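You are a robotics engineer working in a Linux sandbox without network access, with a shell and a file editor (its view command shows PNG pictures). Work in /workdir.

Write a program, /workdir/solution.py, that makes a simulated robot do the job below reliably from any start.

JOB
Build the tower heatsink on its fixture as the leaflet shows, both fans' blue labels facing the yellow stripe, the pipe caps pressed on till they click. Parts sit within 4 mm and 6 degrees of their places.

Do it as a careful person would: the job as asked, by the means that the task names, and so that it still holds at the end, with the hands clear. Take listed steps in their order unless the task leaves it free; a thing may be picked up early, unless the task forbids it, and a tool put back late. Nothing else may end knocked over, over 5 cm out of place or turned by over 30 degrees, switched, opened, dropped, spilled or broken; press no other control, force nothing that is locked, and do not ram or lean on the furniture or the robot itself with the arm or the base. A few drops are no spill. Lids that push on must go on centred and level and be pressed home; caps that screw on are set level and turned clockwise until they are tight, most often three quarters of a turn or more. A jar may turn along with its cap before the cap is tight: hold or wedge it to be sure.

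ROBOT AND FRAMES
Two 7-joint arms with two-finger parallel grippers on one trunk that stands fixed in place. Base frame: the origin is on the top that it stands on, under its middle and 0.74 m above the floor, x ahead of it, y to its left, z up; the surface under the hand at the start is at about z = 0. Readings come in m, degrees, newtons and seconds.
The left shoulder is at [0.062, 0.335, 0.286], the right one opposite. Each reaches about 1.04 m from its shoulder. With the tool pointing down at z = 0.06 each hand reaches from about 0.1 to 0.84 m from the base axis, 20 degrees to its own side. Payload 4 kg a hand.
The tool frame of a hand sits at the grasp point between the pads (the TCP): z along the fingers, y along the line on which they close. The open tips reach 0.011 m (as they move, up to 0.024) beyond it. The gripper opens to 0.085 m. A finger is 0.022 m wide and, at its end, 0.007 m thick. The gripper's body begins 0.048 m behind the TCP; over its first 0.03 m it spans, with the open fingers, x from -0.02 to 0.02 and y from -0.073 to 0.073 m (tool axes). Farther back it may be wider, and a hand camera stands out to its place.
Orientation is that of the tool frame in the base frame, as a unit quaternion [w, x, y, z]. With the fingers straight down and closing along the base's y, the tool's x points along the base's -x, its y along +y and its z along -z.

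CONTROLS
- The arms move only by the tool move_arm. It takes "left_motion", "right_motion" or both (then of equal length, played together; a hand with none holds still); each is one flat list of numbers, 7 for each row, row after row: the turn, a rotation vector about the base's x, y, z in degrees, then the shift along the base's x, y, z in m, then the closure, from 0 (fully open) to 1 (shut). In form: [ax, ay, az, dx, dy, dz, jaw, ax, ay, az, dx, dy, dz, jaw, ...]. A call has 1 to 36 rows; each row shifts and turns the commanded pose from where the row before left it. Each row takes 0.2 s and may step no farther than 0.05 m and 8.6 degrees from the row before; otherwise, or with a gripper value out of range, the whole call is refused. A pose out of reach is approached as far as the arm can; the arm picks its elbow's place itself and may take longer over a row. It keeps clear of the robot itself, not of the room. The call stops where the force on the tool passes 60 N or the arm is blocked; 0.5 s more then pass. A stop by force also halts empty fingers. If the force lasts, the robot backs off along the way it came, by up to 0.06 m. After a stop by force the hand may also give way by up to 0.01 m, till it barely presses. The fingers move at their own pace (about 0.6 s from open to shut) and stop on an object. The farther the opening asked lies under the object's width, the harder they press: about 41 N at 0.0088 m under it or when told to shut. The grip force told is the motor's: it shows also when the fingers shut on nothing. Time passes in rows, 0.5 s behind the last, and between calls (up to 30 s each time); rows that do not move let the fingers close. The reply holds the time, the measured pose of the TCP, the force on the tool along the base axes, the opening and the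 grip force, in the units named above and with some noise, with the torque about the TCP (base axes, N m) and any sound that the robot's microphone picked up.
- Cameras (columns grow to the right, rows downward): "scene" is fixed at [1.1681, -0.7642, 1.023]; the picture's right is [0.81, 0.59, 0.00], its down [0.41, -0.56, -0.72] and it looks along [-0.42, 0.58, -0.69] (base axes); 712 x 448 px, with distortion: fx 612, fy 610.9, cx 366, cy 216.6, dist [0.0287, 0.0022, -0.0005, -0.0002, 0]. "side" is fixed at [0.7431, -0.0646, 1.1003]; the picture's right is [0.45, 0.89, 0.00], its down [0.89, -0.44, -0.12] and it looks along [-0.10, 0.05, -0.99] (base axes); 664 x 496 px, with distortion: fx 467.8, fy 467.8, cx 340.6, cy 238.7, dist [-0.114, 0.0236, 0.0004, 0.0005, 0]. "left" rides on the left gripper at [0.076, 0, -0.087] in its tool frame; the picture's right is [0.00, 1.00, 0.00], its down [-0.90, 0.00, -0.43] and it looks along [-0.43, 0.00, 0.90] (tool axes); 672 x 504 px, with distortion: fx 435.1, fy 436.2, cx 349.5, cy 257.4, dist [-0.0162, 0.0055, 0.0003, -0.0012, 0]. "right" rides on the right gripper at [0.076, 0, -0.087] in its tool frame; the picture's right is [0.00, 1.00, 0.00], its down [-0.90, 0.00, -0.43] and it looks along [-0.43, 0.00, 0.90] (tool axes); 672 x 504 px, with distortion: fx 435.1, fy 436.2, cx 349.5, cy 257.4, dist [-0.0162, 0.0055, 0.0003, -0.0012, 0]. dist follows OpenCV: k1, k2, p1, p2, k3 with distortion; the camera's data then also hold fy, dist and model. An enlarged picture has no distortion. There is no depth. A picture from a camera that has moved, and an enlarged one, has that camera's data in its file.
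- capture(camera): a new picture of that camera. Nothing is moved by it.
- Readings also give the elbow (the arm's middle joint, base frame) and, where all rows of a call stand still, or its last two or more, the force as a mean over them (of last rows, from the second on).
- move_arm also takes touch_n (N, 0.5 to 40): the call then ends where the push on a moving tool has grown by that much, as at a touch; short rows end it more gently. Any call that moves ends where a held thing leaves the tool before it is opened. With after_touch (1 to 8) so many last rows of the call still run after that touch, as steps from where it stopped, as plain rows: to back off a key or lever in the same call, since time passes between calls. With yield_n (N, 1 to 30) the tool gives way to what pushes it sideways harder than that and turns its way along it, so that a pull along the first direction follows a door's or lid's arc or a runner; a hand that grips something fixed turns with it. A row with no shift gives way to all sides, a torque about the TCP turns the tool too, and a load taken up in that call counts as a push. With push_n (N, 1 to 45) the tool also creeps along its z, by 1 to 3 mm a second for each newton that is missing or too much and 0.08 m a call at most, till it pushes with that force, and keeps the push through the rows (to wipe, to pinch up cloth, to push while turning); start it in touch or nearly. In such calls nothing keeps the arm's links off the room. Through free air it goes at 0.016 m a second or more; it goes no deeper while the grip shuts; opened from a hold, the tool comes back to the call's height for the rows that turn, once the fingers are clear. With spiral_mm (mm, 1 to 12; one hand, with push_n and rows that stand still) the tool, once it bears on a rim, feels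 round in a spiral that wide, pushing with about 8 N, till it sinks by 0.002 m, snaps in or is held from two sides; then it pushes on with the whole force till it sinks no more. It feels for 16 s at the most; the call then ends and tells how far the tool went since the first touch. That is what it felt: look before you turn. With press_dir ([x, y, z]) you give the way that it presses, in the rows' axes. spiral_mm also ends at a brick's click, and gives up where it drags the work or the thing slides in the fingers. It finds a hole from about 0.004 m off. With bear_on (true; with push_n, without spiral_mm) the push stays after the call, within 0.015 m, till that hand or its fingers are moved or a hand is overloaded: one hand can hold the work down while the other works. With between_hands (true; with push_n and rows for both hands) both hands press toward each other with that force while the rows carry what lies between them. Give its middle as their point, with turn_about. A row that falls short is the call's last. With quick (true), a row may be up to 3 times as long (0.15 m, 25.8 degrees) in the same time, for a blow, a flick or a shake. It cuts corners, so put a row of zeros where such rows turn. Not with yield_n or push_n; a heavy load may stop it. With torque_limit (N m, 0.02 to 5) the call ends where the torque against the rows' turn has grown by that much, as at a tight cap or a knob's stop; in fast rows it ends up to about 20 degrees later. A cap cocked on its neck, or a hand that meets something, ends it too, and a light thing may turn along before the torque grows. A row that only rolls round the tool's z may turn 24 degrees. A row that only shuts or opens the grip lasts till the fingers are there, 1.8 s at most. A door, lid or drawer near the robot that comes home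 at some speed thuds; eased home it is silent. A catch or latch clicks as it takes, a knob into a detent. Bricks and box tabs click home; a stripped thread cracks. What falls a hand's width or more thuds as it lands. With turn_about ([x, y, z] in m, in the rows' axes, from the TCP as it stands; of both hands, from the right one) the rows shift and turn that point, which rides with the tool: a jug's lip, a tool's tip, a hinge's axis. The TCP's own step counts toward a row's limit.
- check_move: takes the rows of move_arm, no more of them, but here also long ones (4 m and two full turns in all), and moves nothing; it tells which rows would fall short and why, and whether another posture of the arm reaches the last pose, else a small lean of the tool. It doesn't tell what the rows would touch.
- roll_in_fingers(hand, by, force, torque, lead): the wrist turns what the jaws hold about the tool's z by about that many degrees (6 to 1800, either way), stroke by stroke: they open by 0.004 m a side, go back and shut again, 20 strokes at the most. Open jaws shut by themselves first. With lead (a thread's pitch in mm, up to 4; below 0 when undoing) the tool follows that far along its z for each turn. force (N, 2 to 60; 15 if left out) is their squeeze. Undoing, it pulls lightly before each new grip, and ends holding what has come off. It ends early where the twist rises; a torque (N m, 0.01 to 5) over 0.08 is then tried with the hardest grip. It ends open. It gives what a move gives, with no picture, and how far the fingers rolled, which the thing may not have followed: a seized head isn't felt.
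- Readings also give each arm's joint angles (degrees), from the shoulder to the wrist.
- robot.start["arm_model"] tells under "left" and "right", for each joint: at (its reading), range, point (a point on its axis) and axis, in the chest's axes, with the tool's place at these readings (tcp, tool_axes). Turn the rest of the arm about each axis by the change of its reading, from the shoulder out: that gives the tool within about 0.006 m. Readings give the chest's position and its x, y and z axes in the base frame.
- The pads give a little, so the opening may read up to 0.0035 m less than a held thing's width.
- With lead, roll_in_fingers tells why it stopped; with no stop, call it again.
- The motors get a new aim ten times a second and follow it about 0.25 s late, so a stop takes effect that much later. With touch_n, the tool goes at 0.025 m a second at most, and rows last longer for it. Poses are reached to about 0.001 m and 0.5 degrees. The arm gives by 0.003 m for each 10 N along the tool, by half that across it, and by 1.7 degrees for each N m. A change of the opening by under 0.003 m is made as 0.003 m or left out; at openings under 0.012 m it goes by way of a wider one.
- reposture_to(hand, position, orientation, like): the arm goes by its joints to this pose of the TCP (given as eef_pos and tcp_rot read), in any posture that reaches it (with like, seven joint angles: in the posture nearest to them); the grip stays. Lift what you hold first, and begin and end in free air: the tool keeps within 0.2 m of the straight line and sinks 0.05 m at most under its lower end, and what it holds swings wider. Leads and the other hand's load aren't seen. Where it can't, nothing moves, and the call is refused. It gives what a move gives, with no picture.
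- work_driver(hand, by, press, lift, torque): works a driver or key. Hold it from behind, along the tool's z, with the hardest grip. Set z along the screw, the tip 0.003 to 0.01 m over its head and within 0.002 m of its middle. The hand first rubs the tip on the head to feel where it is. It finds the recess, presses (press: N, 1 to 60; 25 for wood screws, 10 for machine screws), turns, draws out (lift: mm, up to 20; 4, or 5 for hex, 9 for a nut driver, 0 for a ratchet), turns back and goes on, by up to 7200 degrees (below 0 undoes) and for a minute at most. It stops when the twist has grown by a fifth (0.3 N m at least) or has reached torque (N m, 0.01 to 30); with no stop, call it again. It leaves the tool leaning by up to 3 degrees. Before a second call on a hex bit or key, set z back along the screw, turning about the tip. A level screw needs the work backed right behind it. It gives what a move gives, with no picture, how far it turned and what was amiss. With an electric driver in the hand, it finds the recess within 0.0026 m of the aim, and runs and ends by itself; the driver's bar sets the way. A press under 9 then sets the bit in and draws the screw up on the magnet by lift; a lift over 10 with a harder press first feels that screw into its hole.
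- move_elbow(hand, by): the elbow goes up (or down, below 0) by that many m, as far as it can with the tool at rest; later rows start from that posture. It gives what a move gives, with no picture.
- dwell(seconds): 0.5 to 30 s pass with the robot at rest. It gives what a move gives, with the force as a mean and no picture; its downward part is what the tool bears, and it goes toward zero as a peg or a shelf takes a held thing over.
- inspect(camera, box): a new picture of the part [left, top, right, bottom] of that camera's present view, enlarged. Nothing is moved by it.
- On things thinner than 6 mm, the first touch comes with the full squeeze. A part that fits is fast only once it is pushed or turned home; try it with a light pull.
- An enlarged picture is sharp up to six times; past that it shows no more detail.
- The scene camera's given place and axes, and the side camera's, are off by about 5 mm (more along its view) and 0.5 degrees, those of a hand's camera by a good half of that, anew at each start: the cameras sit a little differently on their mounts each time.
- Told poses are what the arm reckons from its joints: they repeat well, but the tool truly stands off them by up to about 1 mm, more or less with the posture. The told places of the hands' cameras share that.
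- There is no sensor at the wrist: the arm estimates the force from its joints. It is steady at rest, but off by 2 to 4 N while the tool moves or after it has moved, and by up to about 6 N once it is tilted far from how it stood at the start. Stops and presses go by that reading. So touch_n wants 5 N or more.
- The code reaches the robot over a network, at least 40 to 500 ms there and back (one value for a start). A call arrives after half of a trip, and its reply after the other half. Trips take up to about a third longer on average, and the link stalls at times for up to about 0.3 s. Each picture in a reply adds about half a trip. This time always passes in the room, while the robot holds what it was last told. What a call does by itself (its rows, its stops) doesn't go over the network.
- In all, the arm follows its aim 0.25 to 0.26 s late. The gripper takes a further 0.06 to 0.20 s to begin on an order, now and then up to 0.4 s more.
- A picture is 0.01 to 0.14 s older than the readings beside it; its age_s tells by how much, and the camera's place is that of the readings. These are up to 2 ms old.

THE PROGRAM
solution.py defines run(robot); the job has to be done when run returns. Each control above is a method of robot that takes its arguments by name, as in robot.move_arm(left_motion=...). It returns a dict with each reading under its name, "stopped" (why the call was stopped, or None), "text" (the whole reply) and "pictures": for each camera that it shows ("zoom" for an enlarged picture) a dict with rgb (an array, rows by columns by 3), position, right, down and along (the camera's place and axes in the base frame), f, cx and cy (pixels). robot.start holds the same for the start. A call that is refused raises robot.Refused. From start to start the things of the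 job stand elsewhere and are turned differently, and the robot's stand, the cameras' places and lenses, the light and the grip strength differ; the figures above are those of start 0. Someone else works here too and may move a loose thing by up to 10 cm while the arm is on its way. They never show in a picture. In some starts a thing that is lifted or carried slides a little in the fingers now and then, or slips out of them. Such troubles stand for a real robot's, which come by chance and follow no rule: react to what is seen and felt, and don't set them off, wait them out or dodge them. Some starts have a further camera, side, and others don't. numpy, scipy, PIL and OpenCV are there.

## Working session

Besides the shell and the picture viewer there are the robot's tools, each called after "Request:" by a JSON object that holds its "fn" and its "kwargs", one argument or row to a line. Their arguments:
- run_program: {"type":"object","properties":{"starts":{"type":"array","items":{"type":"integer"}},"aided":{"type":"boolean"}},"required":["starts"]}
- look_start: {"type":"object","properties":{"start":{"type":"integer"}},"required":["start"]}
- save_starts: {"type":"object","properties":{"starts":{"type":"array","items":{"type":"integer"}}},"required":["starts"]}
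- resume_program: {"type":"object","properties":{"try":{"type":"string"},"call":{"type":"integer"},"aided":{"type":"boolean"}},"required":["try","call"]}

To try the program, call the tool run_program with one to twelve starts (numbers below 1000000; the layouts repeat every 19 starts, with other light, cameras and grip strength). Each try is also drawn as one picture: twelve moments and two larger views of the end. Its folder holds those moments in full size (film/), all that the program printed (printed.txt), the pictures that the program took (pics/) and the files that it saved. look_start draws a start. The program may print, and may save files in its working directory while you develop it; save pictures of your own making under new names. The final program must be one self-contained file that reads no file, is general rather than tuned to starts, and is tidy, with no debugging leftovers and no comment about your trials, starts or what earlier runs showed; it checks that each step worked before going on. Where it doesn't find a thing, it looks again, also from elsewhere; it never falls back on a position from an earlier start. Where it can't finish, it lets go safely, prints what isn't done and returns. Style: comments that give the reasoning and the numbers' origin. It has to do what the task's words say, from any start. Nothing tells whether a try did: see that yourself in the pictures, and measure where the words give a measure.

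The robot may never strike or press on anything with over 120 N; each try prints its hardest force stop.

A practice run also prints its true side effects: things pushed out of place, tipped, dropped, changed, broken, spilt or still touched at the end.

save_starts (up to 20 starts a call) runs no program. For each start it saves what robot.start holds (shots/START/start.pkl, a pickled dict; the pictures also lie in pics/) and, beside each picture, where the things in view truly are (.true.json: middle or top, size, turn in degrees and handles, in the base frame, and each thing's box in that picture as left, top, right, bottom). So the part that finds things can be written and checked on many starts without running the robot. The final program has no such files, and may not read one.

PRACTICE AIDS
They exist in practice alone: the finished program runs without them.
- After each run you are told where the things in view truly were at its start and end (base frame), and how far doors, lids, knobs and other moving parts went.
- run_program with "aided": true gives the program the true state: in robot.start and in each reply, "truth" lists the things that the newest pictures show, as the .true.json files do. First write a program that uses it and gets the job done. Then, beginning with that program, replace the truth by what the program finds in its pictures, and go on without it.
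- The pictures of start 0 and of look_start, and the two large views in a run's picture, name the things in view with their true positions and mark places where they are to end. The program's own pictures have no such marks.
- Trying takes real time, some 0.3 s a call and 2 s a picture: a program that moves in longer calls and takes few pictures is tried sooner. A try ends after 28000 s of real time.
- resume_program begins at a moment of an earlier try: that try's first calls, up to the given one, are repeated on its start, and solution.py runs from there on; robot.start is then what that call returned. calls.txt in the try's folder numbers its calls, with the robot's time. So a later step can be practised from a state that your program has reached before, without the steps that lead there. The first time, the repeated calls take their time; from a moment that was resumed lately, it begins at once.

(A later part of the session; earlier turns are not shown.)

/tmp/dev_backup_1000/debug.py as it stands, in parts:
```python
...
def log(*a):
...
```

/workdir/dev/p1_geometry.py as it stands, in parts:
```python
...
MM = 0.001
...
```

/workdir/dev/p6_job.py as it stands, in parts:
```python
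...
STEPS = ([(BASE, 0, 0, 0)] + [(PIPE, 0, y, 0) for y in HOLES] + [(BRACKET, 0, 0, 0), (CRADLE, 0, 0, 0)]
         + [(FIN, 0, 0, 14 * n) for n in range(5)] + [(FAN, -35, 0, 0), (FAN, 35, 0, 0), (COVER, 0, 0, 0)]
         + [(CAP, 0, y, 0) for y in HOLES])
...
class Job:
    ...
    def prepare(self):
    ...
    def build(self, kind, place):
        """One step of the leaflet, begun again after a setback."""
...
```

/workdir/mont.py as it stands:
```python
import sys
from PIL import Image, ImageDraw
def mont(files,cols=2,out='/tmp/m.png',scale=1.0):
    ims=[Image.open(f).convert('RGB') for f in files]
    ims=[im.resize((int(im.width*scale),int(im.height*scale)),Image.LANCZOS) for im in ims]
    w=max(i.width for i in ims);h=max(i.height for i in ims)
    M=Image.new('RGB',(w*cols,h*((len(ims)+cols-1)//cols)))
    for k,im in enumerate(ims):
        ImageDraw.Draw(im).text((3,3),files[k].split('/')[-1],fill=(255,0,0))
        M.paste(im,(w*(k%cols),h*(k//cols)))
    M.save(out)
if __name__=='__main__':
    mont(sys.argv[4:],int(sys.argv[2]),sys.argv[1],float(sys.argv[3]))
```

```bash
cd /workdir && cat dev/p6_*.py
```

```text
# ------------------------------------------------------------------ the job

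# The leaflet's order, with each part's place (mm) beside and above the seat of its sort.  Pipes and
# caps go in from the far end, so that the right hand always has room on its own side.
STEPS = ([(BASE, 0, 0, 0)] + [(PIPE, 0, y, 0) for y in HOLES] + [(BRACKET, 0, 0, 0), (CRADLE, 0, 0, 0)]
         + [(FIN, 0, 0, 14 * n) for n in range(5)] + [(FAN, -35, 0, 0), (FAN, 35, 0, 0), (COVER, 0, 0, 0)]
         + [(CAP, 0, y, 0) for y in HOLES])

# Heights above the fixture at which the last parts can come to rest on the tower after a fall.
RIDGE = 0.009                       # the cover's blue ridge above its plate
ON_TOWER = {COVER: [FAN.seat], CAP: [COVER.seat - RIDGE / 2]}

FROM_ABOVE = attitude(180, 25)      # the camera looks straight down

# Boxes (low corner, high corner; the tower's frame) that the hand has to keep out of.
BENCH = ([-1, -1, -1], [1, 1, 0])
LEAFLET = [([-1, -0.3, 0], [-0.22 - 0.75 * z, 0.3, z]) for z in np.arange(0.02, 0.25, 0.02)]       # it leans back


class Job:
    def __init__(self, robot):
        self.left, self.right = Hand(robot, "left"), Hand(robot, "right")
        self.active = None
        self.tower = {}                         # the tower's foot on the fixture, as each arm reckons it
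        self.known = defaultdict(list)          # for each kind, where loose ones were last seen
        self.done = 0                           # how many of the steps are built

    def use(self, hand):
        if self.active not in (None, hand):
            self.active.park()
        self.active = hand

    # -------------------------------------------------------------- getting ready

    def prepare(self):
        for hand in (self.left, self.right):
            hand.set_opening(OPEN)
            hand.park()
        self.use(self.left)
        fixture = self.find_fixture(self.left)
        for hand in (self.left, self.right):
            self.use(hand)
            fixture = self.tower[hand] = self.calibrate(hand, fixture)

    def find_fixture(self, hand):
        for x, y in ((0.52, 0), (0.52, 0.2), (0.52, -0.15), (0.65, 0), (0.45, 0.08)):
            fixture = find_fixture(hand.look_from(np.array([x, y, 0]), FROM_ABOVE, 0.45))
            if fixture is not None:
                return fixture
        raise Trouble("the fixture was not found")

    def calibrate(self, hand, fixture):
        """The camera is up to 5 mm off its told place, more than any hole forgives.  Turning the
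        hand over the fixture shows that error, and shifting it shows the camera's roll.
        Good pictures agree to about 0.1 mm; if they do not, all are taken again from a little aside."""
        results = []
        for aside in (0, 0.02, -0.02):
            sightings = []
            for spin, lean, shift in ((180, 0, 0), (90, 0, 0), (0, 0, 0.06), (0, 0, -0.06), (0, 36, 0), (0, 0, 0)):
                rotation = attitude(hand.inward + spin * hand.side, lean)
                view = hand.look_from(fixture[:3, 3], rotation, 0.3, 0.055, X * (shift + aside))
                pixels = find_sockets(view, fixture)
                if pixels is not None:
                    sightings.append((view, pixels))
            if len(sightings) >= 5:
                results.append(calibrate(sightings, fixture))
                log("cal", hand.name, len(sightings), six(results[-1][0]), six(results[-1][1]), round(results[-1][2], 3))  # dev
                if results[-1][2] < 0.3:
                    break
        if results:
            hand.mount, fixture, misfit = min(results, key=lambda result: result[2])
            if misfit < 1:
                return fixture
        raise Trouble(f"the {hand.name} camera could not be calibrated on the fixture")

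    # -------------------------------------------------------------- keeping clear

    def room(self, points, *more):
        """How far each point is from what has been built, and from further boxes."""
        boxes = [([0, 0, -1], [0, 0, -1]), *more]
        for kind, *place in STEPS[:self.done]:
            top = np.array(place) * MM + Z * kind.seat
            boxes.append((top - [*kind.half, kind.height], top + [*kind.half, -RIDGE * (kind is COVER)]))
        low, high = np.moveaxis(np.array(boxes), 1, 0)[:, :, None]
        points = apply(inverse(self.tower[self.active]), points)
        return np.linalg.norm(points - np.clip(points, low, high), axis=-1).min(0)

    def in_sight(self, eye, kind, part):
        """Whether over a third of a part's length is seen clear of the tower.  The tower's own parts
        are not to be taken, but a pipe that has fallen across the base is."""
        points = apply(part, np.outer(np.linspace(-1, 1, 7), Y) * kind.half[1])
        return sum(self.room(np.linspace(point, eye, 100)).min() > 0.006 for point in points) >= 3

    def overlap(self, tool, opening):
        """By how many mm in all the hand would cut into the tower, the bench and the leaflet."""
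        balls = hand_balls(opening)
        return np.ceil(np.maximum(balls[:, 3] - self.room(apply(tool, balls[:, :3]), BENCH, *LEAFLET), 0).sum() / MM)

    # -------------------------------------------------------------- finding

    def candidates(self, kind, home, other, lost):
        """Places to try: those seen before, then what searches from ever other places turn up, beginning
        where a part was `lost`.  Gives the kind (standing or fallen), the pose, and whether it was seen clearly."""
        while self.known[kind]:
            yield kind, self.known[kind].pop(0), True
        searches = [(home, 0, 0.29), (home, 0.06, 0.14), (home, 0, 0), (home, -0.12, 0.18), (home, -0.04, 0.42),
                    (other, 0.06, 0.2), (other, -0.08, 0.3)]
        searches = [(hand, self.tower[hand][:3, 3] + [ahead, aside * hand.side, 0]) for hand, ahead, aside in searches]
        studied = defaultdict(list)
        for hand, point in [(self.active, lost)] * (lost is not None) + searches:
            self.use(hand)
            view = hand.look_from(point * [1, 1, 0], FROM_ABOVE, 0.45)
            near = point if point is lost else None
            standing = self.sightings(kind, view, RAILS if kind is BRACKET else MAT, near)
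            self.known[kind] = [T for support, T in standing if support > 0.62]
            while self.known[kind]:
                yield kind, self.known[kind].pop(0), True
            doubtful = [(kind, T) for support, T in standing if support <= 0.62][:5]
            for state in kind.fallen + [kind] * (kind is BRACKET):
                doubtful += [(state, T) for _, T in self.sightings(state, view, MAT, near)[:5]]
            for above in [0] + ON_TOWER.get(kind, []):
                for state in kind.fallen + [kind]:
                    doubtful += [(state, T) for _, T in self.sightings(state, view, FIXTURE_TOP + above, near)[:2]]
            doubtful = [(state, T) for state, T in doubtful
                        if all(np.linalg.norm(T[:3, 3] - before[:3, 3]) > 0.005 for before in studied[state])]
            self.use(hand)
            hand.reach(view.tool)
            for state, T in self.sift(hand, doubtful)[:4]:
                studied[state].append(T)
                yield state, T, False

    def sightings(self, kind, view, ground, near):
        """What a picture shows of this kind at that height, the clearest first.  If a part was lost
        `near` a point, only what lies round there counts, for it may be in the way of the next one."""
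        def away(part, point):
            return 0 if point is None else np.linalg.norm(part[:2, 3] - point[:2])

        def allowed(part):
            on_fixture = away(part, self.tower[self.active][:3, 3]) < 0.11
            return ((on_fixture or ground < FIXTURE_TOP) and away(part, near) < 0.18
                    and self.in_sight(view.eye, kind, part))

        return sorted(find(kind, view, ground, allowed), key=lambda sighting: away(sighting[1], near) - sighting[0])

    def sift(self, hand, sightings):
        """Those sightings that an enlarged picture from the same place bears out, best first."""
        kept = []
        for kind, seen in sightings:
            view = hand.look(seen[:3, 3], kind.half[1] + 0.035)
            fit = fit_askew(kind, [view], seen)
            log("sift", kind.name, kind.half / MM, six(seen), six(fit.pose), quality(fit), view, kind, fit)  # dev
            if fit.support > 0.75 * kind.sure[0]:
                kept.append((fit.support - kind.sure[0] + 0.3 * fit.weakest, kind, seen))
        return [sighting[1:] for sighting in sorted(kept, key=lambda sighting: -sighting[0])]

    def spot(self, kind, hand, part):
        """Looks closely where a part is thought to be, at that height.  Gives the fit and the picture."""
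        view = hand.look(part[:3, 3] - Z * min(kind.height, 0.06) / 2, kind.half[1] + 0.028)
        fit = fit_near(kind, view, part, 8)
        if kind.half[0] > 0.015 and fit.support < 0.85:         # a corner may rest on a neighbour
            tilted = Fit([view], kind.outline, fit.pose, [3, 3, 3, 5, 5, 3], reaches=(3.0, 2.0, 1.0, 0.5))
            fit = tilted if tilted.support > fit.support + 0.1 else fit
        log("close", kind.name, six(fit.pose), quality(fit), view, kind, fit)  # dev
        return fit, view

    def study(self, kind, hand, seen):
        """Measures a part from up to three sides, whatever its height and slant.  Gives its pose,
        or None if there is none, and the pictures."""
        views = []
        for spin in (0, 90, 180, 135, 45, -45):
            rotation = attitude(hand.inward + spin * hand.side, 3)
            tool = facing(seen[:3, 3], rotation, 0.32)
            if len(views) < 3 and self.in_sight((tool @ CAMERA)[:3, 3], kind, seen) and not self.overlap(tool, OPEN):
                views.append(hand.look_from(seen[:3, 3], rotation, 0.32, kind.half[1] + 0.035))
        if len(views) < 2:
            return None, views
        fit = fit_askew(kind, views, seen)
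        log("askew", kind.name, kind is not kind.standing, six(seen), len(views), six(fit.pose), quality(fit), views[0], kind, fit)  # dev
        sunk = self.tower[hand][2, 3] - FIXTURE_TOP + kind.height - fit.pose[2, 3]       # into the bench
        shade = np.mean([kind.looks_right(view, fit.pose) for view in views])       # metal glares from some sides
        if kind.matches(fit) and sunk < 0.005 and shade >= 0.5 and self.in_sight(views[0].eye, kind, fit.pose):
            return shifted(fit.pose, Z * max(0.0, sunk)), views
        return None, views

    def read_fan(self, hand, fan):
        """How a fan stands, and its pose with x pointing out of its label (None if no label shows)."""
        hidden = None
        for named in sorted((fan, fan @ HALF_TURN), key=lambda T: abs(yaw_of(T))):
            middle = apply(named, [0.0125, 0, -0.04])
            if self.room([middle])[0] < 0.01:       # this face is against the fins, so the other one has to tell
                hidden = named
                continue
            view = hand.look_from(middle, named[:3, :3] @ attitude(180, -15), 0.28, 0.06)
            if shows_label(view, named):
                log("label", six(named), has_rolled(view, named))  # dev
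                return ROLLED_FAN if has_rolled(view, named) else FAN, named
        return FAN, hidden

    # -------------------------------------------------------------- taking

    def holds(self, kind, hand, part):
        """Ways to take a part for which there is room, best first: its pose (named as the way
        needs it), a grip, and the tool's pose in the part's frame."""
        if kind.round:
            names = [flat_pose(part[:3, 3], spin * hand.side) for spin in (0, 90, 45, -45)]
            ways = [(named, grip, hand.inward) for grip in kind.grips for named in names]
        elif kind in (FAN, ROLLED_FAN):         # its label fixes its name, but the camera may be on either side
            ways = [(part, kind.grips[0], yaw) for yaw in ((0, 180) if abs(yaw_of(part)) > 110 else (180, 0))]
        elif kind is LYING_FAN:     # the camera's side will be up; shifting it turns that side inward
            ways = [(part, grip, yaw) for grip in kind.grips for yaw in ((270,) if grip.lean else (270, 90, 0, 180))]
        elif kind in (LYING_PIPE, LYING_CAP):       # only the right arm can bring it upright to the tower
            either = sorted((270, 90), key=lambda yaw: abs(wrap(yaw_of(part) + yaw - hand.inward)))
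            proper = [270] if hand is self.right else []
            ways = [(part, grip, yaw) for grip in kind.grips for yaw in (either if grip.then else proper)]
        else:                       # both ends are alike, and the one toward the hand's own side is easier to reach
            names = sorted((part, part @ HALF_TURN), key=lambda named: abs(yaw_of(named)))
            ways = [(named, grip, hand.inward) for named in names for grip in kind.grips]
        ways = [(named, grip, grip.tool(yaw)) for named, grip, yaw in ways]
        ways.sort(key=lambda way: hand.strained(way[0] @ way[2]))
        return [(named, grip, tool) for named, grip, tool in ways if not self.overlap(named @ tool, grip.opening)]

    def take_as_seen(self, kind, hand, seen):
        """The short way, for a part that stands level on its mat; tells whether the hand now holds it."""
        ways = self.holds(kind, hand, seen)
        if not ways or np.linalg.norm(seen[:2, 3] - self.tower[hand][:2, 3]) < 0.15:
            return False
        part, grip, tool = ways[0]
        aside = X * 0.035 * kind.round      # else pipes hide each other, and a wrong height does not show
        if not hand.reach(shifted(part @ tool, Z * (grip.depth + 0.09) + aside)):
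            return False
        fit, view = self.spot(kind, hand, part)
        part = fit.pose
        if not (kind.matches(fit) and kind.looks_right(view, part)):
            return False
        if kind is FAN:
            if apply(inverse(part), view.eye)[0] < 0.03 or not shows_label(view, part) or has_rolled(view, part):
                kind, part = self.read_fan(hand, part)
        return part is not None and self.grasp(kind, hand, part, 1.5 * MM)

    def take_after_study(self, kind, hand, seen):
        """The long way, for a part that has been dropped or moved."""
        hand.withdraw(0.12, rest=0)         # before the fingers open
        part, views = self.study(kind, hand, seen)
        if kind is FAN and part is not None:
            kind, part = self.read_fan(hand, part)
        if kind is LYING_FAN and part is not None:
            part = top_side(views, part)
            log("top side", six(part))  # dev
        if part is None or not self.grasp(kind, hand, part, 4 * MM):
            return False
        shifts = ways_out(views, part) if kind is LYING_PIPE else []
        if shifts:
            log("way out", np.array(shifts) / MM)  # dev
            for shift in shifts:
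                if not hand.feel(shifted(hand.aim, shift + Z * 0.002), 3 * MM, 9):
< truncated lines 258-277 >
... 9) and hand.offset(again @ tool)[0] > grip.short:
                log("touched at pick", six(hand.pose), six(again @ tool))  # dev
                hand.go(shifted(hand.pose, back), step=5 * MM)
                continue
            self.close_on(kind, hand, again, grip, tool)
            return True
        return False

    def close_on(self, kind, hand, part, grip, tool):
        held = inverse(hand.pose) @ part
        held[1, 3] = inverse(tool)[1, 3]        # the pads centre it
        hand.set_opening(0)
        if abs(hand.width - grip.width) > 4 * MM:
            hand.set_opening(grip.opening)
            raise Setback(f"the fingers did not close on the {kind.name}")
        if not grip.then:
            kind, held, part = kind.standing, held @ kind.upright, part @ kind.upright
        hand.load = Load(kind, grip, held, part)

    def lay_ready(self, hand):
        """Sets the held part down where there is room for its proper grip: on the bench between the
        fixture and the leaflet, but the thin bracket jutting out over the fixture's corner."""
        load, kind, (lean, spin) = hand.load, hand.load.kind, hand.load.grip.then
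        rest = pose(rotation=turn(X * -lean * hand.side) @ attitude(hand.inward + spin * hand.side)) @ load.held
        corners = np.array([[x, y, z] for x in (-1, 1) for y in (-1, 1) for z in (-1, 0)]) * [*kind.half, kind.height]
        corners = apply(rest, corners)
        if lean:
            load.hang = np.linalg.norm(corners, axis=1).max()
        rest = shifted(rest, -np.array([*corners.mean(0)[:2], corners[:, 2].min()]))
        spots = [[-0.146, aside * hand.side, -FIXTURE_TOP] for aside in (0, 0.04, 0.08)]
        if kind is BRACKET:
            spots = [[-0.055, 0.062 * hand.side, 0]]
        places = [self.tower[hand] @ shifted(rest, spot) for spot in spots]
        self.set_down(hand, min(places, key=lambda place: self.overlap(place @ inverse(load.held), load.grip.opening)))

    def pick(self, kind, lost):
        """Takes a loose part with the hand on whose side it is; gives that hand."""
        home, other = (self.left, self.right) if kind in (FIN, FAN) else (self.right, self.left)
        for state, seen, sure in self.candidates(kind, home, other, lost):
            across = (seen[1, 3] - self.tower[home][1, 3]) * other.side
            far = np.linalg.norm(seen[:2, 3] - home.shoulder) > 0.62 and seen[1, 3] * other.side > 0
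            hand = other if across > 0.1 or far else home
            self.use(hand)
            if (sure and self.take_as_seen(state, hand, seen)) or self.take_after_study(state, hand, seen):
                hand.go(shifted(hand.aim, Z * 0.03), step=6 * MM, rest=0)       # out of the rack, clear of neighbours
                if hand.load.grip.then:
                    self.lay_ready(hand)
                    raise Setback(f"the {kind.name} had to be set down for a better grip")
                return hand
        raise Trouble(f"no loose {kind.name} was found that could be taken")

    def measure_load(self, hand, felt=False):
        """Measures how the part, which is about upright, sits in the fingers; tells whether that worked.
        It can slide along the pads and turn between them.  With a round part one picture hardly tells a
        slide down from one sideways: it is taken to be down, unless its height has been `felt`."""
        load, kind = hand.load, hand.load.kind
        expected = hand.pose @ load.held
        view = hand.look(expected[:3, 3] - Z * min(kind.height, 0.04) / 2, 1 if kind is PIPE else kind.half[1] + 0.018)
        pads = pose(apply(view.tool, Z * 0.012), attitude(to_angles(view.tool[:3, :3], 0)[2]))
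        if kind.round:
            tilt, slide = (6, 0.2) if kind is PIPE else (15, 3), (10, 0.4)
            down = [0.3, 1, 3, 0.7, 2, 0], dict(z=slide, ry=tilt)
            sideways = [3, 1, 0, 0.7, 2, 0], dict(x=slide, ry=tilt)
            either = [2, 1, 3, 0.7, 2, 0], dict(x=slide, z=slide, ry=tilt)      # a cap's size shows a long slide
            searches = [sideways if felt else down] + [either] * (kind is CAP)
            reaches, blur = (1.5, 0.8, 0.5), 0.4 * MM
        else:
            searches = [([2, 1, 2, 2 if kind is CRADLE else 0.5, 2, 0.7], dict(x=(9, 1), z=(12, 1), ry=(12, 1)))]
            reaches, blur = (2.0, 1.0, 0.5), 0.7 * MM
        fit = Fit([view], kind.held_outline, view.tool @ load.held, searches[0][0], pads, reaches)
        for slack, spans in searches:
            if fit.support < 0.9 or fit.weakest < 0.7:
                guess = ranked([view], kind.held_outline, variations(fit.pose, pads, **spans), blur)[0]
                wide = Fit([view], kind.held_outline, guess, slack, pads, reaches[1:])
                fit = wide if wide.support > fit.support + 0.03 else fit
        log("held", kind.name, six(inverse(pads) @ fit.pose @ inverse(view.tool @ load.held) @ pads), quality(fit), view, kind, fit)  # dev
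        if kind.matches(fit):
            load.held = inverse(view.tool) @ fit.pose
        return kind.matches(fit)

    # -------------------------------------------------------------- putting in

    def seat(self, kind, hand, place):
        return self.tower[hand] @ pose(place + Z * kind.seat)

    def put(self, hand, place):
        """Lowers the held part to its seat by touch and lets go."""
        load, kind = hand.load, hand.load.kind
        seat, ahead = self.seat(kind, hand, place), self.tower[hand][:3, 0]
        # How high above its seat a part first meets something: the locators, the base's top, the
        # top of the fins, and for all else the pipes' tips.
        entry = {BASE: 0.008, PIPE: 0.020, FAN: 0.080}.get(kind, PIPE.seat - place[2] - kind.seat + kind.height)
        outward = ahead * np.sign(place[0]) * 2.5 * MM          # keeps a fan clear of the fins
        hover = shifted(seat, Z * (entry + 0.008) + outward)
        plain = ahead * -0.042 * (kind is PIPE)                 # a pipe's end shows badly over its bore
        tolerance = {PIPE: 0.007, CAP: 0.007, FIN: 0.005, COVER: 0.005}.get(kind, 0.0035)

        def above_seat():
            return (hand.pose @ load.held)[2, 3] - seat[2, 3]

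        hand.travel(shifted(hover, plain) @ inverse(load.held))
        hand.clicks, felt = 0, False
        for sway in (0, 0, 2.5, -2.5):          # the pipes lean in their bores, and a knock can tilt them further
            if not self.measure_load(hand, felt):
                hand.go(shifted(hand.aim, Z * 0.02 - ahead * 0.03), rest=2)       # before another background
                if not self.measure_load(hand, felt):
                    raise Setback(f"the {kind.name} could not be made out in the fingers")
            aside = ahead * sway * MM * (kind not in (BASE, PIPE, FAN))
            hand.settle(shifted(hover, aside) @ inverse(load.held))
            if kind is FAN:
                touched = hand.lower(above_seat() - 0.016, 4 * MM)
                if not touched:
                    hand.settle(shifted(seat, Z * 0.016 + outward * 0.1) @ inverse(load.held))
                    touched = hand.lower(0.008, 1.2 * MM)
            else:
                touched = hand.feel(shifted(hand.aim, -Z * min(0.02, above_seat() - 0.002) - aside), 1.2 * MM)
            log("entry", touched, round(above_seat() / MM, 1), hand.reading("force"))  # dev
            if not touched and above_seat() > 0.005:
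                touched = hand.lower(above_seat() - 0.003, 3 * MM)
            if not touched:
                touched = hand.lower(above_seat() + 0.006, 0.6 * MM, 6)
            log("seat", touched, round(above_seat() / MM, 1), hand.reading("force"), six(inverse(seat) @ hand.pose @ load.held))  # dev
            if kind is PIPE and abs(above_seat() - entry) < 0.012:      # it stands on the base's top
                load.held = load.held @ pose(Z * (entry - above_seat()))
                if felt:
                    hand.move(push_n=8, spiral_mm=4, press_dir=[0, 0, -1], rest=3)
                    log("spiral", round(above_seat() / MM, 1))  # dev
                felt = True
            if kind is FIN and 0.002 < above_seat() < 0.005:            # on the walls of the fans' pockets, 3 mm high
                centred = hand.pose[:3, 3]
                hand.move(push_n=8, spiral_mm=2, press_dir=[0, 0, -1], rest=3)
                hand.nudge((centred - hand.pose[:3, 3]) * [0.7, 0.7, 0], rest=2)      # it drags the stack by its play
                log("spiral", round(above_seat() / MM, 1))  # dev
            if above_seat() < tolerance:
                return hand.let_go()
            hand.rise(max(0.02, entry + 0.008 - above_seat()), step=4 * MM)
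            hand.go(shifted(hand.aim, plain), rest=2)
        raise Setback(f"the {kind.name} would not go down to its seat")

    def press(self, hand, seat):
        """Presses a cap with the shut fingertips, harder step by step, until it clicks.  It takes up
        to 45 N, and the arm gives 0.3 mm for each newton."""
        above = pose(seat[:3, 3] + Z * (tip_reach(0) + 0.01), attitude(hand.inward))
        hand.rise(0.03)
        for _ in range(3):
            hand.go(shifted(above, Z * 0.015), opening=0, rest=4)
            hand.settle(above)
            hand.lower(0.016, 1 * MM)
            log("on cap", round((hand.pose[2, 3] - tip_reach(0) - seat[2, 3]) / MM, 1), hand.clicks)  # dev
            start, rest = hand.pose[:3, 3], hand.reading("force")
            for _ in range(12):
                push = hand.reading("force")[2] - rest[2]
                if push > (15 if hand.clicks else 50):
                    break
                drift = (hand.pose[:3, 3] - start) * [1, 1, 0]
                hand.nudge(-Z * min(0.003, (54 - push) * 0.3 * MM) - drift, step=1.5 * MM, rest=2)
                log("press", round((hand.pose[2, 3] - tip_reach(0) - seat[2, 3]) / MM, 1), hand.reading("force"), drift / MM, hand.clicks)  # dev
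            hand.nudge(Z * 0.025, step=3 * MM)
            if hand.clicks:
                return
        raise Trouble("a pipe cap did not click")

    def is_seated(self, kind, hand, place):
        """Looks whether a part sits in its place, from a second side if the first leaves doubt."""
        seat = self.seat(kind, hand, place)
        point, radius = seat[:3, 3], max(kind.half[1], 0.03) + 0.015
        # The base lies in full sight, bores and all, and it has to be flat between its locators.
        outline, play = (kind.outline, 0.002) if kind is BASE else (kind.rim_outline, 0.004)
        # The rim of the part beneath can explain three of four sides, so more is asked where the rim shows well.
        least = {PIPE: 0.68, CAP: 0.68, BRACKET: 0.55, FAN: 0.55}.get(kind, 0.8)
        hand.withdraw(0.245, 0.05)
        hand.move(shifted(hand.aim, X * 0.03 * (kind in (PIPE, BRACKET))), opening=OPEN, rest=3)
        for side in (None, 180, hand.inward):
            view = hand.look(point, radius) if side is None else hand.look_from(point, attitude(side, 10), 0.28, radius)
            if kind.round:
                fit = fit_near(kind, view, seat, 4, outline)
            else:
                guess = ranked([view], outline, variations(seat, seat, x=(3, 0.75), y=(3, 0.75)))[0]
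                fit = Fit([view], outline, guess, [2, 2, 1.5, 1, 1, 2])
            off = inverse(seat) @ fit.pose
            log("seated", kind.name, six(off), quality(fit), view, kind, fit)  # dev
            if (fit.support > least and np.linalg.norm(off[:3, 3]) < play
                    and np.linalg.norm(turn_vector(off[:3, :3])) < 6 and kind.looks_right(view, fit.pose)):
                if kind is BASE:        # its locators leave it some play, and all else goes by the base
                    shift = inverse(seat) @ Fit([view], outline, seat, [2, 2, 0, 0, 0, 2]).pose
                    self.tower = {h: T @ shift for h, T in self.tower.items()}
                return True
        return False

    # -------------------------------------------------------------- letting go and going on

    def set_down(self, hand, place):
        """Stands the held part on the bench, by touch."""
        hand.travel(shifted(place, Z * 0.035) @ inverse(hand.load.held), wary=True)
        hand.lower(0.05, 2 * MM, 6)
        hand.let_go()
        hand.nudge(-0.04 * hand.pose[:3, 2], step=5 * MM)

    def clear_away(self, hand):
        """After a trouble: a held part goes back where it came from, and the empty hand goes up."""
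        if hand.load:
            try:
                hand.rise(max(0.0, CROSSING + hand.load.hang - hand.pose[2, 3]), step=8 * MM)
                self.set_down(hand, hand.load.origin)
            except Setback as setback:
                print("While putting a part back,", setback)
                if hand.load:
                    hand.lower(0.3, 4 * MM)
                    hand.let_go()
        hand.withdraw(0.25, 0.02, step=0.015)
        hand.set_opening(OPEN)

    def build(self, kind, place):
        """One step of the leaflet, begun again after a setback."""
        lost = None
        for _ in range(12):
            try:
                hand = self.pick(kind, lost)
                self.put(hand, place)
            except Setback as setback:
                print("Setback:", setback)
                log("TROUBLE", setback, six(self.active.pose))  # dev
                hand = self.active
                lost = (hand.load.origin if hand.load else hand.pose)[:3, 3]
                over_tower = np.linalg.norm(lost[:2] - self.tower[hand][:2, 3]) < 0.12 and not hand.load
                self.clear_away(hand)
                # It may have slid home.  But a fan on the wall of its pocket looks much like one in it, so
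                # a fan is taken again from there either way.
                self.known[kind] = [self.seat(kind, hand, place)] * bool(over_tower and kind is FAN)
                if kind is FAN or not (over_tower and self.is_seated(kind, hand, place)):
                    continue
            if kind is CAP:
                self.press(hand, self.seat(kind, hand, place))
            if not self.is_seated(kind, hand, place):
                raise Trouble(f"the {kind.name} is not seen in its place")
            return
        raise Trouble(f"the {kind.name} could not be put in")


def run(robot):
    job = Job(robot)
    try:
        job.prepare()
        for kind, *place in STEPS:
            log("----", kind.name, place, job.active.reply["time"], job)  # dev
            job.build(kind, np.array(place) * MM)
            job.done += 1
        print("The heatsink is built.")
    except (Trouble, robot.Refused) as trouble:
        log("FAILED", trouble)  # dev
        print(f"Not finished: {trouble}.  Not built in:", ", ".join(step[0].name for step in STEPS[job.done:]))
    if job.active:
        try:
            job.clear_away(job.active)
            job.active.park()
        except (Trouble, robot.Refused) as trouble:
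            print("The hand could not be parked:", trouble)
```

View /workdir/runs/093_start178/film.png

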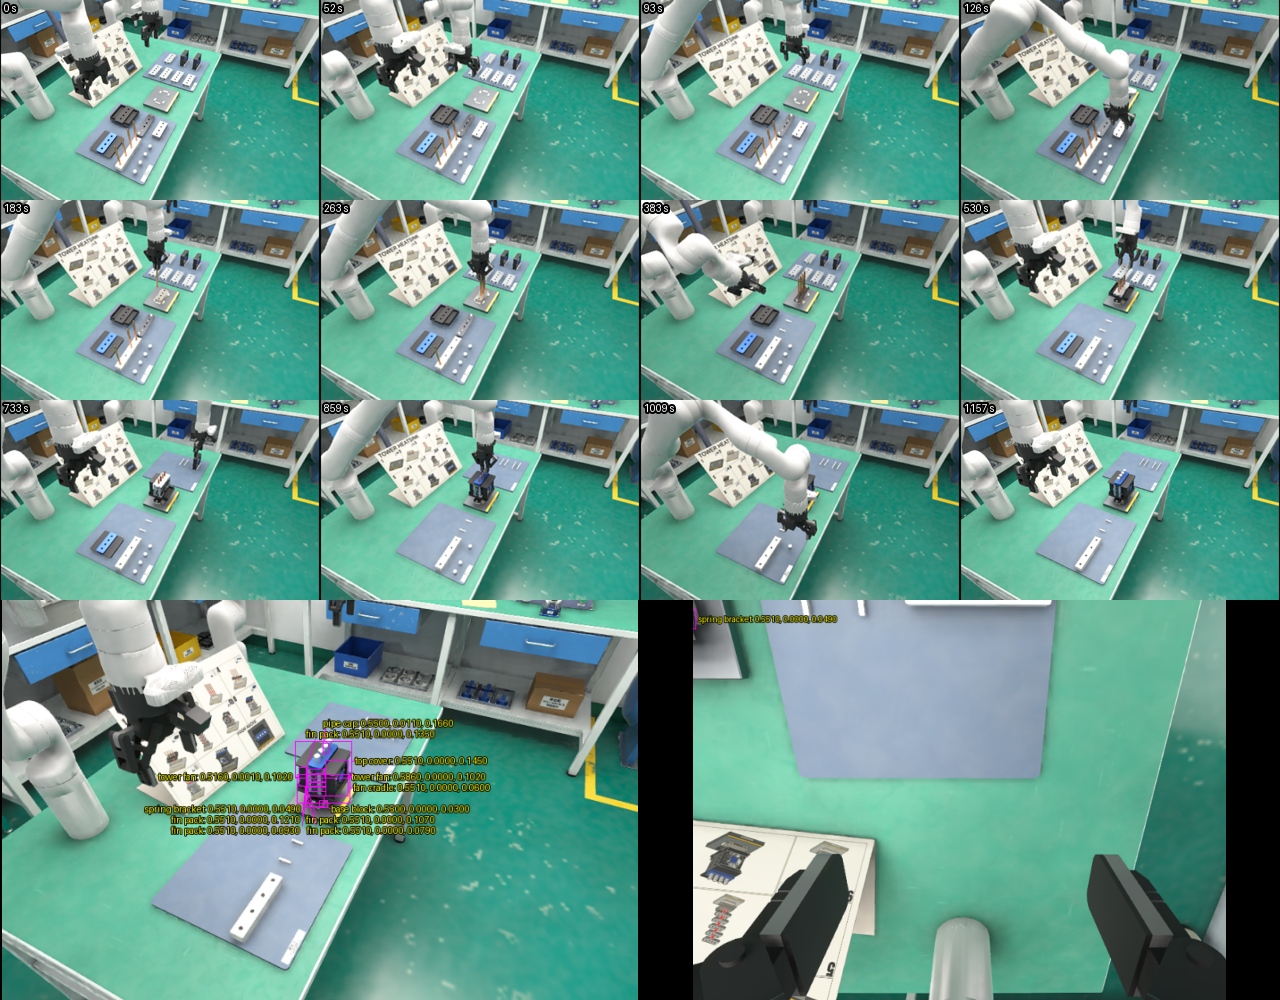

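```bash
cd /workdir && head -5 runs/093_start178/calls.txt | cut -c1-300; awk 'NR>=1' runs/093_start178/calls.txt | grep -nE " (3[3-9][0-9]|4[0-9][0-9])\.[0-9]" | cut -c1-220 | head -90; ls runs/093_start178/film
```

```text
1 1.4 s move_arm
2 2.7 s move_arm
3 10.4 s reposture_to
4 11.8 s move_arm
5 13.2 s move_arm
151:151 330.0 s move_arm
152:152 330.1 s inspect
153:153 334.2 s move_arm
154:154 334.3 s capture
155:155 335.6 s move_arm
156:156 336.6 s move_arm
157:157 338.5 s move_arm
158:158 340.1 s move_arm
159:159 341.6 s move_arm
160:160 345.8 s move_arm
161:161 345.9 s capture
162:162 347.4 s move_arm
163:163 351.4 s move_arm
164:164 359.1 s move_arm
165:165 360.3 s move_arm
166:166 362.9 s move_arm
167:167 364.6 s move_arm
168:168 366.8 s move_arm
169:169 368.4 s move_arm
170:170 368.4 s inspect
171:171 375.5 s move_arm
172:172 375.5 s capture
173:173 383.3 s move_arm
174:174 387.7 s move_arm
175:175 387.8 s inspect
176:176 391.9 s move_arm
177:177 391.9 s inspect
178:178 393.3 s move_arm
179:179 394.2 s move_arm
180:180 395.2 s move_arm
181:181 396.9 s move_arm
182:182 398.7 s move_arm
183:183 400.3 s move_arm
184:184 404.4 s move_arm
185:185 404.5 s inspect
186:186 405.7 s move_arm
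187:187 409.8 s move_arm
188:188 417.6 s move_arm
189:189 418.6 s move_arm
190:190 420.9 s move_arm
191:191 422.6 s move_arm
192:192 424.6 s move_arm
193:193 426.2 s move_arm
194:194 426.2 s inspect
195:195 427.9 s move_arm
196:196 432.6 s reposture_to
197:197 435.2 s move_arm
198:198 435.2 s capture
199:199 442.8 s move_arm
200:200 447.6 s move_arm
201:201 447.7 s inspect
202:202 451.8 s move_arm
203:203 451.9 s inspect
204:204 453.2 s move_arm
205:205 454.1 s move_arm
206:206 456.3 s move_arm
207:207 458.1 s move_arm
208:208 459.6 s move_arm
209:209 464.2 s move_arm
210:210 464.2 s inspect
211:211 465.5 s move_arm
212:212 469.4 s move_arm
213:213 475.8 s move_arm
214:214 477.9 s move_arm
215:215 495.1 s move_arm
216:216 496.2 s move_arm
217:217 498.6 s move_arm
00_0s.png
01_52s.png
02_93s.png
03_126s.png
04_183s.png
05_263s.png
06_383s.png
07_530s.png
08_733s.png
09_859s.png
10_1009s.png
11_1157s.png
```

```bash
cd /workdir && cat /tmp/onlycal.py; echo ------; cat /tmp/after.py; echo ------; cat build.py; ls dev; echo -----; cat /tmp/mkcase.py; echo ----; cat dev/p0* 2>/dev/null | head -80
```

```text
def run(robot):
    if any(n not in robot.start.get("pictures", {}) for n in ("left", "right")):
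        robot.start["pictures"] = {n: robot.capture(camera=n)["pictures"][n] for n in ("left", "right")}
    job = Job(robot)
    job.prepare()
    log("----", "base", 0, 0, job)
    print("".join(l for l in open("log.txt") if l.startswith("cal")))
------

def run(robot):
    job = restored(robot)
    first = [job.active]
    put, pick = Job.put, Job.pick
    def pick2(self, kind, lost):
        if first:
            first.pop(); raise Setback("after the drop")
        return pick(self, kind, lost)
    Job.pick = pick2
    try:
        for kind, *place in STEPS[job.done:job.done + 1]:
            log("----", kind.name, place, job.active.reply["time"], job)
            job.build(kind, np.array(place) * MM)
            job.done += 1
    except Trouble as t:
        log("FAILED", t); print("FAILED", t)
    job.clear_away(job.active); job.active.park()
------
import glob,sys,re
src=''.join(open(f).read() for f in sorted(glob.glob('/workdir/dev/p[0-9]_*.py')))
if 'final' in sys.argv: src=''.join(l for l in src.splitlines(True) if not l.rstrip().endswith('# dev'))
else: src+=open('/workdir/dev/debug.py').read()+''.join(open(f).read() for f in sys.argv[1:])
compile(src,'solution.py','exec'); open('/workdir/solution.py','w').write(src); print(len(src.splitlines()),'lines')
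cases.py
core0.py
debug.py
drops.py
flip.py
gather1.py
gather2.py
inject.py
p1_geometry.py
p2_vision.py
p3_fixture.py
p4_parts.py
p5_hand.py
p6_job.py
-----
import pickle,sys
C=[]
for a in sys.argv[1:]:
    run,call=a.split(':'); d=f'/workdir/runs/{run}/'
    t=[float(l.split()[1]) for l in open(d+'calls.txt') if l.split() and l.split()[0]==call][0]
    S=pickle.load(open(d+'state.pkl','rb')); k=max(i for i,s in enumerate(S) if s['time']<=t+0.01)
    C.append(dict(S[k],time=t,done=k)); print(a,t,'step',k)
open('/workdir/dev/cases.py','w').write('\nCASES = '+repr(C)+'''
def restored(robot):
    job = Job(robot)
    c = min(CASES, key=lambda c: abs(c["time"] - robot.start["time"]))
    for h in (job.left, job.right):
        h.mount = np.array(c["mounts"][h.name]); job.tower[h] = np.array(c["tower"][h.name])
    if any(n not in robot.start.get("pictures", {}) for n in ("left", "right")):
        robot.start["pictures"] = {n: robot.capture(camera=n)["pictures"][n] for n in ("left", "right")}
    job.done = c["done"]
    job.active = min((job.left, job.right), key=lambda h: -np.linalg.norm(h.pose[:3, 3] - [0.45, 0.34 * h.side, 0.35]))
    return job
''')
----
```

```bash
cd /workdir && python3 mont.py /tmp/m178.png 4 0.5 $(ls runs/093_start178/pics/*.png | awk -F/ '{n=substr($4,1,3)+0; if (n>=152 && n<=215) print}') ; ls runs/093_start178/pics/*.png | awk -F/ '{n=substr($4,1,3)+0; if (n>=152 && n<=215) print $4}' | tr '\n' ' '; ls runs/093_start178/pics | head -8; ls runs/093_start178/pics | wc -l
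```

```text
155_zoom.png 157_zoom.png 161_zoom.png 169_right.png 177_zoom.png 180_right.png 183_zoom.png 186_right.png 193_right.png 203_zoom.png 205_right.png 209_zoom.png 211_zoom.png 000_left.json
000_left.png
000_right.json
000_right.png
000_scene.json
000_scene.png
000_side.json
000_side.png
228
```

```bash
cd /workdir && cat dev/debug.py; cat > /tmp/upto.py <<'EOF'


def run(robot):
    if any(n not in robot.start.get("pictures", {}) for n in ("left", "right")):
        robot.start["pictures"] = {n: robot.capture(camera=n)["pictures"][n] for n in ("left", "right")}
    job = Job(robot)
    try:
        job.prepare()
        for kind, *place in STEPS[:7]:
            log("----", kind.name, place, job.active.reply["time"], job)
            job.build(kind, np.array(place) * MM)
            job.done += 1
    except Trouble as t:
        log("FAILED", t); print("FAILED", t)
EOF
python3 build.py /tmp/upto.py
```

```text
import pickle
from PIL import Image, ImageDraw
np.set_printoptions(suppress=True, precision=2, linewidth=200)
_N = [0]; _S = []
def six(T): return np.round(np.concatenate([T[:3, 3] * 1e3, turn_vector(T[:3, :3])]), 1)
def quality(f): return f"q {f.support:.2f}/{f.weakest:.2f}"
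def log(*a):
    a = list(a)
    if a and isinstance(a[-1], Job):
        j = a.pop(); _S.append(dict(time=a[-1], mounts={h.name: h.mount.tolist() for h in j.tower}, tower={h.name: T.tolist() for h, T in j.tower.items()}, active=j.active.name))
        pickle.dump(_S, open("state.pkl", "wb"))
    if a and isinstance(a[-1], Fit):
        fit, kind, view = a.pop(), a.pop(), a.pop()
        I = Image.fromarray((255 * (view.rgb / 255) ** 0.8).astype(np.uint8)); D = ImageDraw.Draw(I)
        P = apply(fit.pose, fit.outline(apply(inverse(fit.pose), view.eye))[0])
        for (u, v), s in zip(view.project(P), view.sees(P)): D.rectangle([u - .5, v - .5, u + .5, v + .5], fill=(255, 0, 0) if s else (255, 255, 0))
        I.save(f"o{_N[0]:03d}_{a[0]}.jpg", quality=88); a.append(f"#{_N[0]}")
    with open("log.txt", "a") as f: print(*a, file=f)
def log_move(h, options):
    r = h.reply
    extra = [l[:260] for l in r["text"].split("\n") if not l.startswith(("left_", "right_", "time", "chest", "left joints", "right joints"))]
    with open("log.txt", "a") as f:
        print("      mv", h.name[0], r["time"], h.reading("eef_pos") * 1e3, "d", np.round((h.pose[:3, 3] - h.aim[:3, 3]) * 1e3, 1), "F", h.reading("force"), "w", round(h.width * 1e3, 1),
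              "q", np.round(h.reading("joint angles")).astype(int), options or "", extra or "", file=f)
def log_picture(h, p):
    _N[0] += 1
    pickle.dump(dict(p, tcp=h.pose[:3, 3], mount=h.mount, width=h.width), open(f"v{_N[0]:03d}.pkl", "wb"))
1650 lines
```

Request:
{"fn": "resume_program", "kwargs": {
  "try": "093_start178",
  "call": 1
}}

```text
start 178: the program ran to its end; ended at 433 s after 198 calls; force stops 0; side effects: none; picture: runs/094_start178/film.png
truly, at the start (base frame, m): base block middle [0.635, -0.195, 0.018], turned 90.0 degrees; spring bracket middle [0.56, -0.195, 0.021], turned 90.0 degrees; fan cradle middle [0.445, -0.19, 0.021], turned 90.0 degrees; tower fan middle [0.62, 0.362, 0.046], turned 89.0 degrees; tower fan middle [0.535, 0.363, 0.046], turned 89.0 degrees; fin pack middle [0.629, 0.202, 0.013], turned 89.0 degrees; fin pack middle [0.555, 0.203, 0.013], turned 89.0 degrees; fin pack middle [0.481, 0.204, 0.013], turned 89.0 degrees; fin pack middle [0.407, 0.205, 0.013], turned 89.0 degrees; fin pack middle [0.435, 0.365, 0.013], turned 89.0 degrees; top cover middle [0.46, -0.35, 0.015], turned 90.0 degrees; short heat pipe middle [0.57, -0.41, 0.082], turned 90.0 degrees; short heat pipe middle [0.57, -0.37, 0.082], turned 90.0 degrees; short heat pipe middle [0.57, -0.33, 0.082], turned 90.0 degrees; short heat pipe middle [0.57, -0.29, 0.082], turned 90.0 degrees; pipe cap middle [0.635, -0.41, 0.017], turned 90.0 degrees
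truly, at the end (base frame, m): base block middle [0.55, 0.0, 0.03], turned 90.0 degrees; spring bracket middle [0.55, 0.0, 0.049], turned 90.0 degrees; fan cradle middle [0.55, 0.0, 0.06], turned 90.0 degrees; tower fan middle [0.62, 0.362, 0.046], turned 89.0 degrees; tower fan middle [0.535, 0.363, 0.046], turned 89.0 degrees; fin pack middle [0.629, 0.202, 0.013], turned 89.0 degrees; fin pack middle [0.555, 0.203, 0.013], turned 89.0 degrees; fin pack middle [0.481, 0.204, 0.013], turned 89.0 degrees; fin pack middle [0.407, 0.205, 0.013], turned 89.0 degrees; fin pack middle [0.435, 0.365, 0.013], turned 89.0 degrees; top cover middle [0.46, -0.35, 0.015], turned 90.0 degrees; short heat pipe middle [0.55, -0.033, 0.098], turned 90.0 degrees; short heat pipe middle [0.55, -0.011, 0.098], turned 91.0 degrees; short heat pipe middle [0.55, 0.033, 0.098], turned 90.0 degrees; short heat pipe middle [0.55, 0.011, 0.098], turned 90.0 degrees; pipe cap middle [0.635, -0.41, 0.017], turned 90.0 degrees
```

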